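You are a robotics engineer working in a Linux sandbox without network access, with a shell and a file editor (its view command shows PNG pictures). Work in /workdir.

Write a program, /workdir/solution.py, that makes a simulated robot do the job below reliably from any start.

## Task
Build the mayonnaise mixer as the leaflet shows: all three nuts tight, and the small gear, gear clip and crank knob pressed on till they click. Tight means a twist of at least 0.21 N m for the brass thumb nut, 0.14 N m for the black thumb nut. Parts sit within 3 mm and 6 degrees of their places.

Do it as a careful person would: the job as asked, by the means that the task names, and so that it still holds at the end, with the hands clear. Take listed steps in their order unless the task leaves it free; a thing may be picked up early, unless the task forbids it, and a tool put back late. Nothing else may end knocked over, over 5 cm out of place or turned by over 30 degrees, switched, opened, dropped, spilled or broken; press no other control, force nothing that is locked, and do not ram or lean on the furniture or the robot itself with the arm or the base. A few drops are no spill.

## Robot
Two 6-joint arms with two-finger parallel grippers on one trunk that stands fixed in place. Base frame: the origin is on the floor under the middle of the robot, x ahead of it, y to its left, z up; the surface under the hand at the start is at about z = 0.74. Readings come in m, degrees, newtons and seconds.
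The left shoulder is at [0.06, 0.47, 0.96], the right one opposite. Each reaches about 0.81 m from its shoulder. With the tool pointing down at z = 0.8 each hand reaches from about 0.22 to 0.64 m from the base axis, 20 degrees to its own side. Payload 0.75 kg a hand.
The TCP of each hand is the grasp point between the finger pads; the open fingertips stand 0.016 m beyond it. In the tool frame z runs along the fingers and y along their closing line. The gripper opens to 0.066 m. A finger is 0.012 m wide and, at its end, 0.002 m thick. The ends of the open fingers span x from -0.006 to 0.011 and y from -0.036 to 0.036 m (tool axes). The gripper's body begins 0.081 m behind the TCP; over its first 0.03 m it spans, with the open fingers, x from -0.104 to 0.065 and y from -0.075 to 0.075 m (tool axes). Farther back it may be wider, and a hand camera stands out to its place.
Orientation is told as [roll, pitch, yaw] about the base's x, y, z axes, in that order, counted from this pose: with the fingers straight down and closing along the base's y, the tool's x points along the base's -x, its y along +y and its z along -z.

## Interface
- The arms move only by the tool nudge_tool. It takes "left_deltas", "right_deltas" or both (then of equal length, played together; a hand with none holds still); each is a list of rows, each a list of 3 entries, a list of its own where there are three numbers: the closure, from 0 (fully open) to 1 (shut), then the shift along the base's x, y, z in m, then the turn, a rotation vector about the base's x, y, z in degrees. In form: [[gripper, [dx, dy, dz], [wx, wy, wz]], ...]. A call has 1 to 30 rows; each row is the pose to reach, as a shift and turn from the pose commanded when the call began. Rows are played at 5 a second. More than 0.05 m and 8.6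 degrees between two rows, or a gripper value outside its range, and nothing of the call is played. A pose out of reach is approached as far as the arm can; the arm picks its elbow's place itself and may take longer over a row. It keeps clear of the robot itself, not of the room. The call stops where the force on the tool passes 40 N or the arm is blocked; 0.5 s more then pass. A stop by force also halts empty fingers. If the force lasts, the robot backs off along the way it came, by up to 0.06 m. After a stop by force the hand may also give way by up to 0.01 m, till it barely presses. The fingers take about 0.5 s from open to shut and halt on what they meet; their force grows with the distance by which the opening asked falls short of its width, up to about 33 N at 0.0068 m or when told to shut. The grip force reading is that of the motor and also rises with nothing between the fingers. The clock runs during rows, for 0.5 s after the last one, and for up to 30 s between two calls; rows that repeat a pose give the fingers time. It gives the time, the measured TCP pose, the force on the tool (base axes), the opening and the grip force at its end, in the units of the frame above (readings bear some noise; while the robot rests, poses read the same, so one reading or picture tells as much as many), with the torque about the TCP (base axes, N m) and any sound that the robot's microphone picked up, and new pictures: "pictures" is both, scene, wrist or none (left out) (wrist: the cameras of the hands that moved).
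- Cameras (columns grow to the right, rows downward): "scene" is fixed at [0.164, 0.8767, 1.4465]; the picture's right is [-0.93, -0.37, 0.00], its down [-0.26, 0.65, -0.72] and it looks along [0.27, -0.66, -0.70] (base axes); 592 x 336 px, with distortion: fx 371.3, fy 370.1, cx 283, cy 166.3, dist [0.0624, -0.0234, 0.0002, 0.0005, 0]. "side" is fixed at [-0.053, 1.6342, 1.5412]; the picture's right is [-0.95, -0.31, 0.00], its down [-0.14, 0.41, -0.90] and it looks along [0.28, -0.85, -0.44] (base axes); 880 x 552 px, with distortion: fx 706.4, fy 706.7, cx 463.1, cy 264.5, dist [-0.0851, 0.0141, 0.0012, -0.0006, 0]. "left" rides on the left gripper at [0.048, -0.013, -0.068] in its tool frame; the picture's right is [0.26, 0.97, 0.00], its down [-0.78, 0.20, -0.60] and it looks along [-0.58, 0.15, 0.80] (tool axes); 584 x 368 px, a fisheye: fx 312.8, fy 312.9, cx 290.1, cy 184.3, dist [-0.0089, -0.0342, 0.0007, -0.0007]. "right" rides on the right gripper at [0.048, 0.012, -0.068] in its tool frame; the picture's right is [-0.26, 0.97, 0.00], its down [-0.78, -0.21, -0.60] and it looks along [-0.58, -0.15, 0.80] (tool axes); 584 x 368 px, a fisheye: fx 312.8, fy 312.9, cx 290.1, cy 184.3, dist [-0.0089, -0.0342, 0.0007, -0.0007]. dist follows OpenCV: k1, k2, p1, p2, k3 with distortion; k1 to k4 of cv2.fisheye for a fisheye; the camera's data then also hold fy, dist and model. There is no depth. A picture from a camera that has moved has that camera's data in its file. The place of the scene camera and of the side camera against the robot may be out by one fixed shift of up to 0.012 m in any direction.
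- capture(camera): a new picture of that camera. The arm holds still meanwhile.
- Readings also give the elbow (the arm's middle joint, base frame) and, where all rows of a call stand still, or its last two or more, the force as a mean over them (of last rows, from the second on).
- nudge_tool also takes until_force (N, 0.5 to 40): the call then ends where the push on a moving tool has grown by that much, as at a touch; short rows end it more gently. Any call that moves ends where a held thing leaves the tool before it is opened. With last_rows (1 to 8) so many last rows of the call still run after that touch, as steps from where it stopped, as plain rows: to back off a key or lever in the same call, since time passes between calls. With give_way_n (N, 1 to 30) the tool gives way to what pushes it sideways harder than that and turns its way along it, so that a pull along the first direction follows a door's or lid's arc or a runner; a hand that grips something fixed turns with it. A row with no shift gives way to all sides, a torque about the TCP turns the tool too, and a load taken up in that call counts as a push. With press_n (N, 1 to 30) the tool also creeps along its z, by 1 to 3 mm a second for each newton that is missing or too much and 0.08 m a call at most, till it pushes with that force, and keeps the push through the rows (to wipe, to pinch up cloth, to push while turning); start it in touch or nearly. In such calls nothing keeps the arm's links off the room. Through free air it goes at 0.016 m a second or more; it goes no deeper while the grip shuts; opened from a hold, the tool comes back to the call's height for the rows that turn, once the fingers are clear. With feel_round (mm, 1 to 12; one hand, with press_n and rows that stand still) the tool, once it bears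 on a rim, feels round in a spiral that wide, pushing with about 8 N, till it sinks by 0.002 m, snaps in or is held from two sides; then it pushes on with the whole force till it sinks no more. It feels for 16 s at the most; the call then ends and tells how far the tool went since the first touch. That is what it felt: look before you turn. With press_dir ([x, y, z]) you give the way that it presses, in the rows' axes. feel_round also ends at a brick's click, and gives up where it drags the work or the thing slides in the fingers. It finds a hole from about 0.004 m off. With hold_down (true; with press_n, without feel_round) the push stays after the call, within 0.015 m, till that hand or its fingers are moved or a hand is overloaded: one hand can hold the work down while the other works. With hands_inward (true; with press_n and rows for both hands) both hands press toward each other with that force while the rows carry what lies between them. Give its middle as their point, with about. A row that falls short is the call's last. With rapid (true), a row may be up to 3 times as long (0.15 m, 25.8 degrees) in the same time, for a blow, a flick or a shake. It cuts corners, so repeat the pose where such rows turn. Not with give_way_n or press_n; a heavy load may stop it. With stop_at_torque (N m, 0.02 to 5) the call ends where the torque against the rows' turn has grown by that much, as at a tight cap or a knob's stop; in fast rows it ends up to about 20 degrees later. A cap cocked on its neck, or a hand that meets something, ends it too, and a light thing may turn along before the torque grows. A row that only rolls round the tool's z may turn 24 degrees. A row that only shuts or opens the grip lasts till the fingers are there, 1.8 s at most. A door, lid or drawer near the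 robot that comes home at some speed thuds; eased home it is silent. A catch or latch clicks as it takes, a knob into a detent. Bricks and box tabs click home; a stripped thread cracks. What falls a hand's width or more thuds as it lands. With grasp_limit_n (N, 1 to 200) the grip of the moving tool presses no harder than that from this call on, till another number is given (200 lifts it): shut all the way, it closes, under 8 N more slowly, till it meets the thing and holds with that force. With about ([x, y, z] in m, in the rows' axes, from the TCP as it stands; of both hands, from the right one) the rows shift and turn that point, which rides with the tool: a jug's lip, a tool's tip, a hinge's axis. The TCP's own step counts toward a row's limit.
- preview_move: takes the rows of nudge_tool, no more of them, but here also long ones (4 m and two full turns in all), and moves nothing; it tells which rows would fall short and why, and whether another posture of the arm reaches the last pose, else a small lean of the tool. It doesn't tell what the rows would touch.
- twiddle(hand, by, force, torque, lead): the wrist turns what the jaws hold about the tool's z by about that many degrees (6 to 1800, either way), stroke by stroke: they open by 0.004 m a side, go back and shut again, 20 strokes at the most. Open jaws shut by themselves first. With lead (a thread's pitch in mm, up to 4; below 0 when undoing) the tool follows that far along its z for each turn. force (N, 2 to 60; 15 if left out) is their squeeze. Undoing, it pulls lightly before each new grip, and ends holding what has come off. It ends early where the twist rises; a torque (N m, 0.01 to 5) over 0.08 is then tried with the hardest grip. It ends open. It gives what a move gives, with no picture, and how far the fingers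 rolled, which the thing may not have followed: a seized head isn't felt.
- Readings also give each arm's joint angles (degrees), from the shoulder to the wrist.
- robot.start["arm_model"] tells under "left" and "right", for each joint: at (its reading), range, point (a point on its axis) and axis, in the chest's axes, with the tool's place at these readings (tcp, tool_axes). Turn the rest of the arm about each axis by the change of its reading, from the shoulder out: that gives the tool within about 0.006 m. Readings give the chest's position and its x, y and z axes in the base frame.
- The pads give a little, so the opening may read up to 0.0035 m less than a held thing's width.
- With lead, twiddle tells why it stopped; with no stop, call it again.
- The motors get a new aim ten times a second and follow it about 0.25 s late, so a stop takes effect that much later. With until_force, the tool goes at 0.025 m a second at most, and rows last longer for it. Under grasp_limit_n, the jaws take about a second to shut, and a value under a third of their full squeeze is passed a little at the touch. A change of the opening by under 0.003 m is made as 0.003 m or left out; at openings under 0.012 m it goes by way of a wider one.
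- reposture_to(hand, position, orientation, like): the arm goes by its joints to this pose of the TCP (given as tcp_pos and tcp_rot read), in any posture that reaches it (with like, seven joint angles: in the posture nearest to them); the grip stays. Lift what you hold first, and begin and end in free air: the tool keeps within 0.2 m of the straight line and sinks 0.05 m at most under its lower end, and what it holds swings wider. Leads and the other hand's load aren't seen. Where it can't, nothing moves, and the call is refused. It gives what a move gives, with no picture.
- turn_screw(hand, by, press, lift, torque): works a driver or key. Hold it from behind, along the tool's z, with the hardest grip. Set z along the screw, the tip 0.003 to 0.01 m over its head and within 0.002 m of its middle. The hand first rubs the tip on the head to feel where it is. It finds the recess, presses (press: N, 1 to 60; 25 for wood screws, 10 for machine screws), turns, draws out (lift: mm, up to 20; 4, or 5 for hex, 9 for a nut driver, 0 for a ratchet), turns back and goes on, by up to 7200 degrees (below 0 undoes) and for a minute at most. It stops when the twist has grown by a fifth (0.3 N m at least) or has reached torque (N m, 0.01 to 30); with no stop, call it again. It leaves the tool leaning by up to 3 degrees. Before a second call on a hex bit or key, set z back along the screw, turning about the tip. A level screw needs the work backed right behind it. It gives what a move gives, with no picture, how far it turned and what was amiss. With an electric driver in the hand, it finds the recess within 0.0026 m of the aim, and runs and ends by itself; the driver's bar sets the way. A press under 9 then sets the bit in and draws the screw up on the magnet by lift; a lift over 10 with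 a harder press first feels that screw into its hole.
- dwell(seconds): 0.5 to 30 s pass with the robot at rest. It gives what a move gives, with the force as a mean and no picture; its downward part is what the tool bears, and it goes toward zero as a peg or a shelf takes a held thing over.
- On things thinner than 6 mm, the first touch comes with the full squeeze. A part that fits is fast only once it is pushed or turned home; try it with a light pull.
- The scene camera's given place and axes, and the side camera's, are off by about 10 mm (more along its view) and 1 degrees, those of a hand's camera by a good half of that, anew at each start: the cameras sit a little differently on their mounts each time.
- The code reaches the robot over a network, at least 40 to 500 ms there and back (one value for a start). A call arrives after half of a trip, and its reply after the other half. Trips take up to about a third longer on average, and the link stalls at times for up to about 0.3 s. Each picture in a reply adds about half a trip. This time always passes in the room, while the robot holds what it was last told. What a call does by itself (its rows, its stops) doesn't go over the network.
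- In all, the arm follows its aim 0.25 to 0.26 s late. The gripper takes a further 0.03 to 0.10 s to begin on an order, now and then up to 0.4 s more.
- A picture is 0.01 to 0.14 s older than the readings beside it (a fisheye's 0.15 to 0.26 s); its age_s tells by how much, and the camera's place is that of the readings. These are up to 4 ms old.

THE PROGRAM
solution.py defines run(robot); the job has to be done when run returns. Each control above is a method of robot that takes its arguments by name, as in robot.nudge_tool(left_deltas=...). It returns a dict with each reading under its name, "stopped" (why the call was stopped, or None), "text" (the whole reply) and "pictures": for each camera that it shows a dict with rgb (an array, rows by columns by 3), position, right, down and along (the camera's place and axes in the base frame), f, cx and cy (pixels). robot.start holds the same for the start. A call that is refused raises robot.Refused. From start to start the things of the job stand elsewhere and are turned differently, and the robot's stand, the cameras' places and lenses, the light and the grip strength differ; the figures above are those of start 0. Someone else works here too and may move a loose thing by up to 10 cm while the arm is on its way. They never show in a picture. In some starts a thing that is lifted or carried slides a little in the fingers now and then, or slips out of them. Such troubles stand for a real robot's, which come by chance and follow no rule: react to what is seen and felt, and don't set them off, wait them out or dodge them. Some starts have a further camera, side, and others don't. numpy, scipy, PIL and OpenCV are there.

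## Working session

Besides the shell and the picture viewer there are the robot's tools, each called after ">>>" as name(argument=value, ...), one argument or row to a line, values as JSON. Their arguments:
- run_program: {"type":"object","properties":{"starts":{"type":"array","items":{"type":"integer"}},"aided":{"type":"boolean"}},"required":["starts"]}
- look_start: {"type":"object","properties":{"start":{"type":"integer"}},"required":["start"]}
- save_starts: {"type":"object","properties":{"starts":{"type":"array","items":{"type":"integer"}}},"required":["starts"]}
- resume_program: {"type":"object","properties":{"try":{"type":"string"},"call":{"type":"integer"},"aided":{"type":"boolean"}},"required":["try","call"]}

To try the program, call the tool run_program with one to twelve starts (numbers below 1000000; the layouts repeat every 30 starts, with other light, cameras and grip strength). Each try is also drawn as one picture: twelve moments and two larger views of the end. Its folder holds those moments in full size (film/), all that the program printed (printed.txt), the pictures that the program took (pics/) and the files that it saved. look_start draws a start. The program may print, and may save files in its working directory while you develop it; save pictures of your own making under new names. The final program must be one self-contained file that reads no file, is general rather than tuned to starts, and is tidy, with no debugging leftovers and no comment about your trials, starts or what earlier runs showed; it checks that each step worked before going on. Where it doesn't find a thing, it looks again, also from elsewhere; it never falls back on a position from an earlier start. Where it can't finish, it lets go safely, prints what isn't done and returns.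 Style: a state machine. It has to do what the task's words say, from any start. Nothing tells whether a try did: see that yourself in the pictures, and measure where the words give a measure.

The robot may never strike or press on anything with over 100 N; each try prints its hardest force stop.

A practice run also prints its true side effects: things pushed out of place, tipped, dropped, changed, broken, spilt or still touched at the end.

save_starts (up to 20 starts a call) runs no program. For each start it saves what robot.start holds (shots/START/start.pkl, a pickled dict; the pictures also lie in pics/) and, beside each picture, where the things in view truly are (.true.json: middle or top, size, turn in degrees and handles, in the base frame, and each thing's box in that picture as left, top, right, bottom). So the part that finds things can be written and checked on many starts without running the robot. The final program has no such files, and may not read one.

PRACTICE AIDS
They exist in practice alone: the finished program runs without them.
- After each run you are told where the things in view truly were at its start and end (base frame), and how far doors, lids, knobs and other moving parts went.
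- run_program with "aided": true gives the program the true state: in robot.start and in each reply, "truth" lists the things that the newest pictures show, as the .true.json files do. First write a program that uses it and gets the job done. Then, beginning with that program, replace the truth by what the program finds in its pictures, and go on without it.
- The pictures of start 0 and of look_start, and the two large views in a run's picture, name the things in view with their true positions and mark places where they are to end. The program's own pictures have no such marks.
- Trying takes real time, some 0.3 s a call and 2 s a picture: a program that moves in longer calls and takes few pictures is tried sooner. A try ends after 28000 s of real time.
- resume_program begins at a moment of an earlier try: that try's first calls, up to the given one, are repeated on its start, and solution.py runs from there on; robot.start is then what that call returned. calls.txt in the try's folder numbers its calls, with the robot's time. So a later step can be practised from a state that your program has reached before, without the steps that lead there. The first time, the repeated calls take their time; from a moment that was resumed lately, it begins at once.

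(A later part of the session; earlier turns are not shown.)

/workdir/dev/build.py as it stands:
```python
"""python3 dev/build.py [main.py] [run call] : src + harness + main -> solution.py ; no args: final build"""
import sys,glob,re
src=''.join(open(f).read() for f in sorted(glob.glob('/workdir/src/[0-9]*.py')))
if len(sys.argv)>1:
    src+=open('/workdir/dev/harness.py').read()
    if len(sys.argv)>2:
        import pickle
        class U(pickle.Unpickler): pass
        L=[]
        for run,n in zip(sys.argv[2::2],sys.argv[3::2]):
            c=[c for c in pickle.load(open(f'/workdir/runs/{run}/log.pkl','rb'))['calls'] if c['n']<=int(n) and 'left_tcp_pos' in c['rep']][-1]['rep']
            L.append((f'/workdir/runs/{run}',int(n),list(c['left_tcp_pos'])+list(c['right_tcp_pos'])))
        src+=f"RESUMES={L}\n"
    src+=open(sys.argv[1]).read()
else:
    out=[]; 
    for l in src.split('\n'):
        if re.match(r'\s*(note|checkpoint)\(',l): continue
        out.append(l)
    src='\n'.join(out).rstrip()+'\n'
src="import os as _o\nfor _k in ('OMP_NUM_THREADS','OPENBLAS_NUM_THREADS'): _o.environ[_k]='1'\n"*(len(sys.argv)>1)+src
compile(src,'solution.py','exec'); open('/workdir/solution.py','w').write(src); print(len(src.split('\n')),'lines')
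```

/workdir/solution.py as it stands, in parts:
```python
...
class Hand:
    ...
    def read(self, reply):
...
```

```bash
cd /workdir; export OMP_NUM_THREADS=1 OPENBLAS_NUM_THREADS=1; timeout 400 python3 dev/plan_test.py $(cat v/runsB | tr ' ' '\n' | head -6) | cut -c1-330; head -6 v/planB.txt | cut -c1-330
```

```text
91 6s/1s  jar:l-36 beater:r-36 collar:l-36 deck:r20 brassn:r-36 brassn:r-10 smallg:r-28 middle:r-28 clip:r-28 largeg:r44@0 blackn:r-44 knob:r-52 oildri:l-36 lemond:l-44 needle:l-52 needle:l-44
63 7s/1s  jar:l-28 beater:l-36 collar:l-28 deck:r-10 brassn:r-28 brassn:r0 smallg:r-20 middle:r-28 clip:r-20 largeg:r44@0 blackn:r-36 knob:r76 oildri:l60 lemond:l-36 needle:l-52 needle:l108>(83) needle:l-44
65 6s/1s  jar:l-36 beater:r-28 collar:l-36 deck:r-10 brassn:r-20 brassn:r-20 smallg:r-36 middle:r-20 clip:r-20 largeg:r28@0 blackn:r-28 knob:r68 oildri:l-36 lemond:l-44 needle:l-52 needle:l76
97 7s/1s  jar:l-28 beater:l-28 collar:l-28 deck:r36 brassn:l-20 brassn:r-20 smallg:r-36 middle:r-36 clip:l-36 PULL:l-52[-23  27] largeg:r-52@0 blackn:l-44 knob:l-76>(85) knob:l-52 oildri:l-20 lemond:l-28 needle:l-36 needle:l76
69 9s/2s  jar:r-28 beater:r-10 collar:l44 deck:r0 brassn:r-10 brassn:r0 smallg:r-10 middle:r-20 clip:r-20 largeg:r-20@0 blackn:r-20 knob:r-28 oildri:l-44 lemond:l0>(0) lemond:r-10 needle:l84>(83) needle:l-52 needle:r44
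71 8s/1s  jar:l-20 beater:l-28 collar:l-20 deck:r-20 brassn:r-36 brassn:r-10 smallg:r-28 middle:r-28 clip:l-28 largeg:r44@0 blackn:r-44 knob:r68 oildri:l-20 lemond:l-28 needle:l100>(83) needle:l-44 needle:l-52
91 5s/1s  jar:l-36 beater:r-36 collar:l-36 deck:r20 brassn:r-36 brassn:r-10 smallg:r-28 middle:r-28 clip:r-28 largeg:r44@0 blackn:r-44 knob:r-52 oildri:l-36 lemond:l-44 needle:l-52 needle:l-52
63 7s/1s  jar:l-28 beater:l-36 collar:l-28 deck:r-10 brassn:r-28 brassn:r0 smallg:r-20 middle:r-28 clip:r-20 largeg:r44@0 blackn:r-36 knob:r76 oildri:l68 lemond:l36 needle:l60 needle:l100>(83) needle:l-44
65 7s/1s  jar:l-36 beater:r-28 collar:l-36 deck:r-10 brassn:r-20 brassn:r-20 smallg:r-36 middle:r-20 clip:r-20 largeg:r28@0 blackn:r-28 knob:r68 oildri:l-36 lemond:l-44 needle:l68 needle:l76
97 8s/1s  jar:l-28 beater:l-28 collar:l-28 deck:r36 brassn:l-20 brassn:r-20 smallg:r-36 middle:r-36 clip:l-36 PULL:l-52[-23  27] largeg:r-52@0 blackn:l-36 knob:l-68>(85) knob:l-52 oildri:l-20 lemond:l-28 needle:l-36 needle:l68
69 10s/2s  jar:r-28 beater:r-10 collar:l44 deck:r0 brassn:r-10 brassn:r0 smallg:r-10 middle:r-20 clip:r-20 largeg:r-20@0 blackn:r-20 knob:r-28 oildri:l52 lemond:l0>(0) lemond:r-10 needle:l84>(83) needle:l-52 needle:r68
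71 7s/1s  jar:l-20 beater:l-28 collar:l-20 deck:r-20 brassn:r-36 brassn:r-10 smallg:r-28 middle:r-28 clip:l-28 largeg:r44@0 blackn:r-44 knob:l-68 oildri:l-20 lemond:l-28 needle:l92 needle:l-52
```

```bash
cd /workdir; cat dev/m6.py dev/m1.py; cat v/findA.txt | tail -n +8 | cut -c1-200
```

```text
_print=print
def print(*a,**k):
    if k or not a or not str(a[0]).startswith('Setback'): _print(*a,**k)
MOST_SETBACKS=8
_give_up=Assembly.give_up
def give_up(s):
    note('SKIPPED',s.step.part.name,truth_of(s,s.step,s.step.place[:3,3])); _give_up(s); s.step.done=True; SKIPPED.append(s.step.part.name)
    if s.step.pose is None: s.step.pose=s.step.place
    return s.choose_part if LOG.t<3700 else s.finish
Assembly.give_up=give_up; SKIPPED=[]; DROPS=[]
def reach_for_nut(s): s.thing.done=True; return s.choose_part
Assembly.reach_for_nut=reach_for_nut
_bring=Assembly.bring_over
def bring_over(s,goal,rise,higher=12):
    th,hand=s.thing,s.hand
    if th not in DROPS or s.stopover or LOG.t>3000: return _bring(s,goal,rise,higher)
    DROPS.remove(th); got=[]
    hand.swing_through=lambda c,**k: (got.append(np.array(c)),{'stopped':None})[1]
    try: travel(hand,hand.joints_for(tool_for(hand,goal,rise+higher)),s.scene.obstacles())
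    finally: del hand.swing_through
    c=np.vstack([hand.joints,got[0]]); fine=np.concatenate([np.linspace(a,b,20,endpoint=False) for a,b in zip(c,c[1:])])
    d=np.r_[0,np.cumsum(np.linalg.norm(np.diff(hand.tool_at(fine)[:,:3,3],axis=0),axis=1))]; n=max(2,int(np.searchsorted(d,RNG.uniform(0.1,0.8)*d[-1])))
    hand.swing_through([fine[i] for i in range(20,n,20)]+[fine[n]])
    work_fingers(hand,s.grip.opening); work_fingers(hand,0,pictures='both')
    note('DROP',th.part.name,(hand.tool@hand.load[1])[:3,3].round(),truth_of(s,th,hand.tool[:3,3]*(1,1,0)))
    raise Trouble('dropped on purpose')
Assembly.bring_over=bring_over
def main(robot):
    global RNG
    RNG=np.random.default_rng(int(1e4*sum(map(abs,robot.start['left_tcp_pos']+robot.start['right_tcp_pos']))))
    job,state=begin(robot); T=job.scene.things
    w=np.array([0,0,1,1,0,3,3,3,3,3,1.5,3,3,1.5,1.5,1.5,1.5]); DROPS.extend(T[k] for k in RNG.choice(len(T),7,False,w/w.sum()))
    note('TO DROP',[t.part.name for t in DROPS])
    for _ in range(5):
        try: job.run(state); break
        except Exception: note('CRASH',_tb.format_exc()); print(_tb.format_exc()[-300:]); state=job.give_up
    left=[t.part.name for t in job.scene.things if not t.done]+SKIPPED
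    print('Not done:',left) if left else print('built'); note('END',left)
MOST_SETBACKS=6
_give_up=Assembly.give_up
def give_up(s):
    note('SKIPPED',s.step.part.name); _give_up(s); s.step.done=True; SKIPPED.append(s.step.part.name)
    if s.step.pose is None: s.step.pose=s.step.place
    return s.choose_part if LOG.t<3300 else s.finish
Assembly.give_up=give_up; SKIPPED=[]
def main(robot):
    job,state=begin(robot)
    for _ in range(5):
        try: job.run(state); break
        except Exception: note('CRASH',_tb.format_exc()); print(_tb.format_exc()[-300:]); state=job.give_up
    left=[t.part.name for t in job.scene.things if not t.done]+SKIPPED
    print('Not done:',left) if left else print('built'); note('END',left)
```

```bash
cd /workdir; export OMP_NUM_THREADS=1 OPENBLAS_NUM_THREADS=1; sed -e '/reach_for_nut/d' -e 's/MOST_SETBACKS=8/MOST_SETBACKS=12/' -e 's/RNG.uniform(0.1,0.8)/RNG.uniform(0.3,0.92)/' -e 's/w=np.array(\[0,0,1,1,0,3,3,3,3,3,1.5,3,3,1.5,1.5,1.5,1.5\])/w=np.array([0,0,0,0,0,2,2,5,1,4,0,4,1,0.5,0.5,1,1])/' -e 's/len(T),7,False/len(T),2,False/' dev/m6.py > dev/m7.py; diff dev/m6.py dev/m7.py | grep -c '^>'; rm -rf old/src_k; cp -r src old/src_k; python3 dev/build.py dev/m7.py; python3 -c "
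import ast;ast.parse(open('solution.py').read())"; ls /tmp/smoke/ 2>/dev/null; (nohup python3 dev/find_test.py $(cat v/runsB | tr ' ' '\n' | tail -n +8) > v/findB2.txt 2>&1 &)
```

```text
3
2612 lines
ck
log.txt
my
t.py
```

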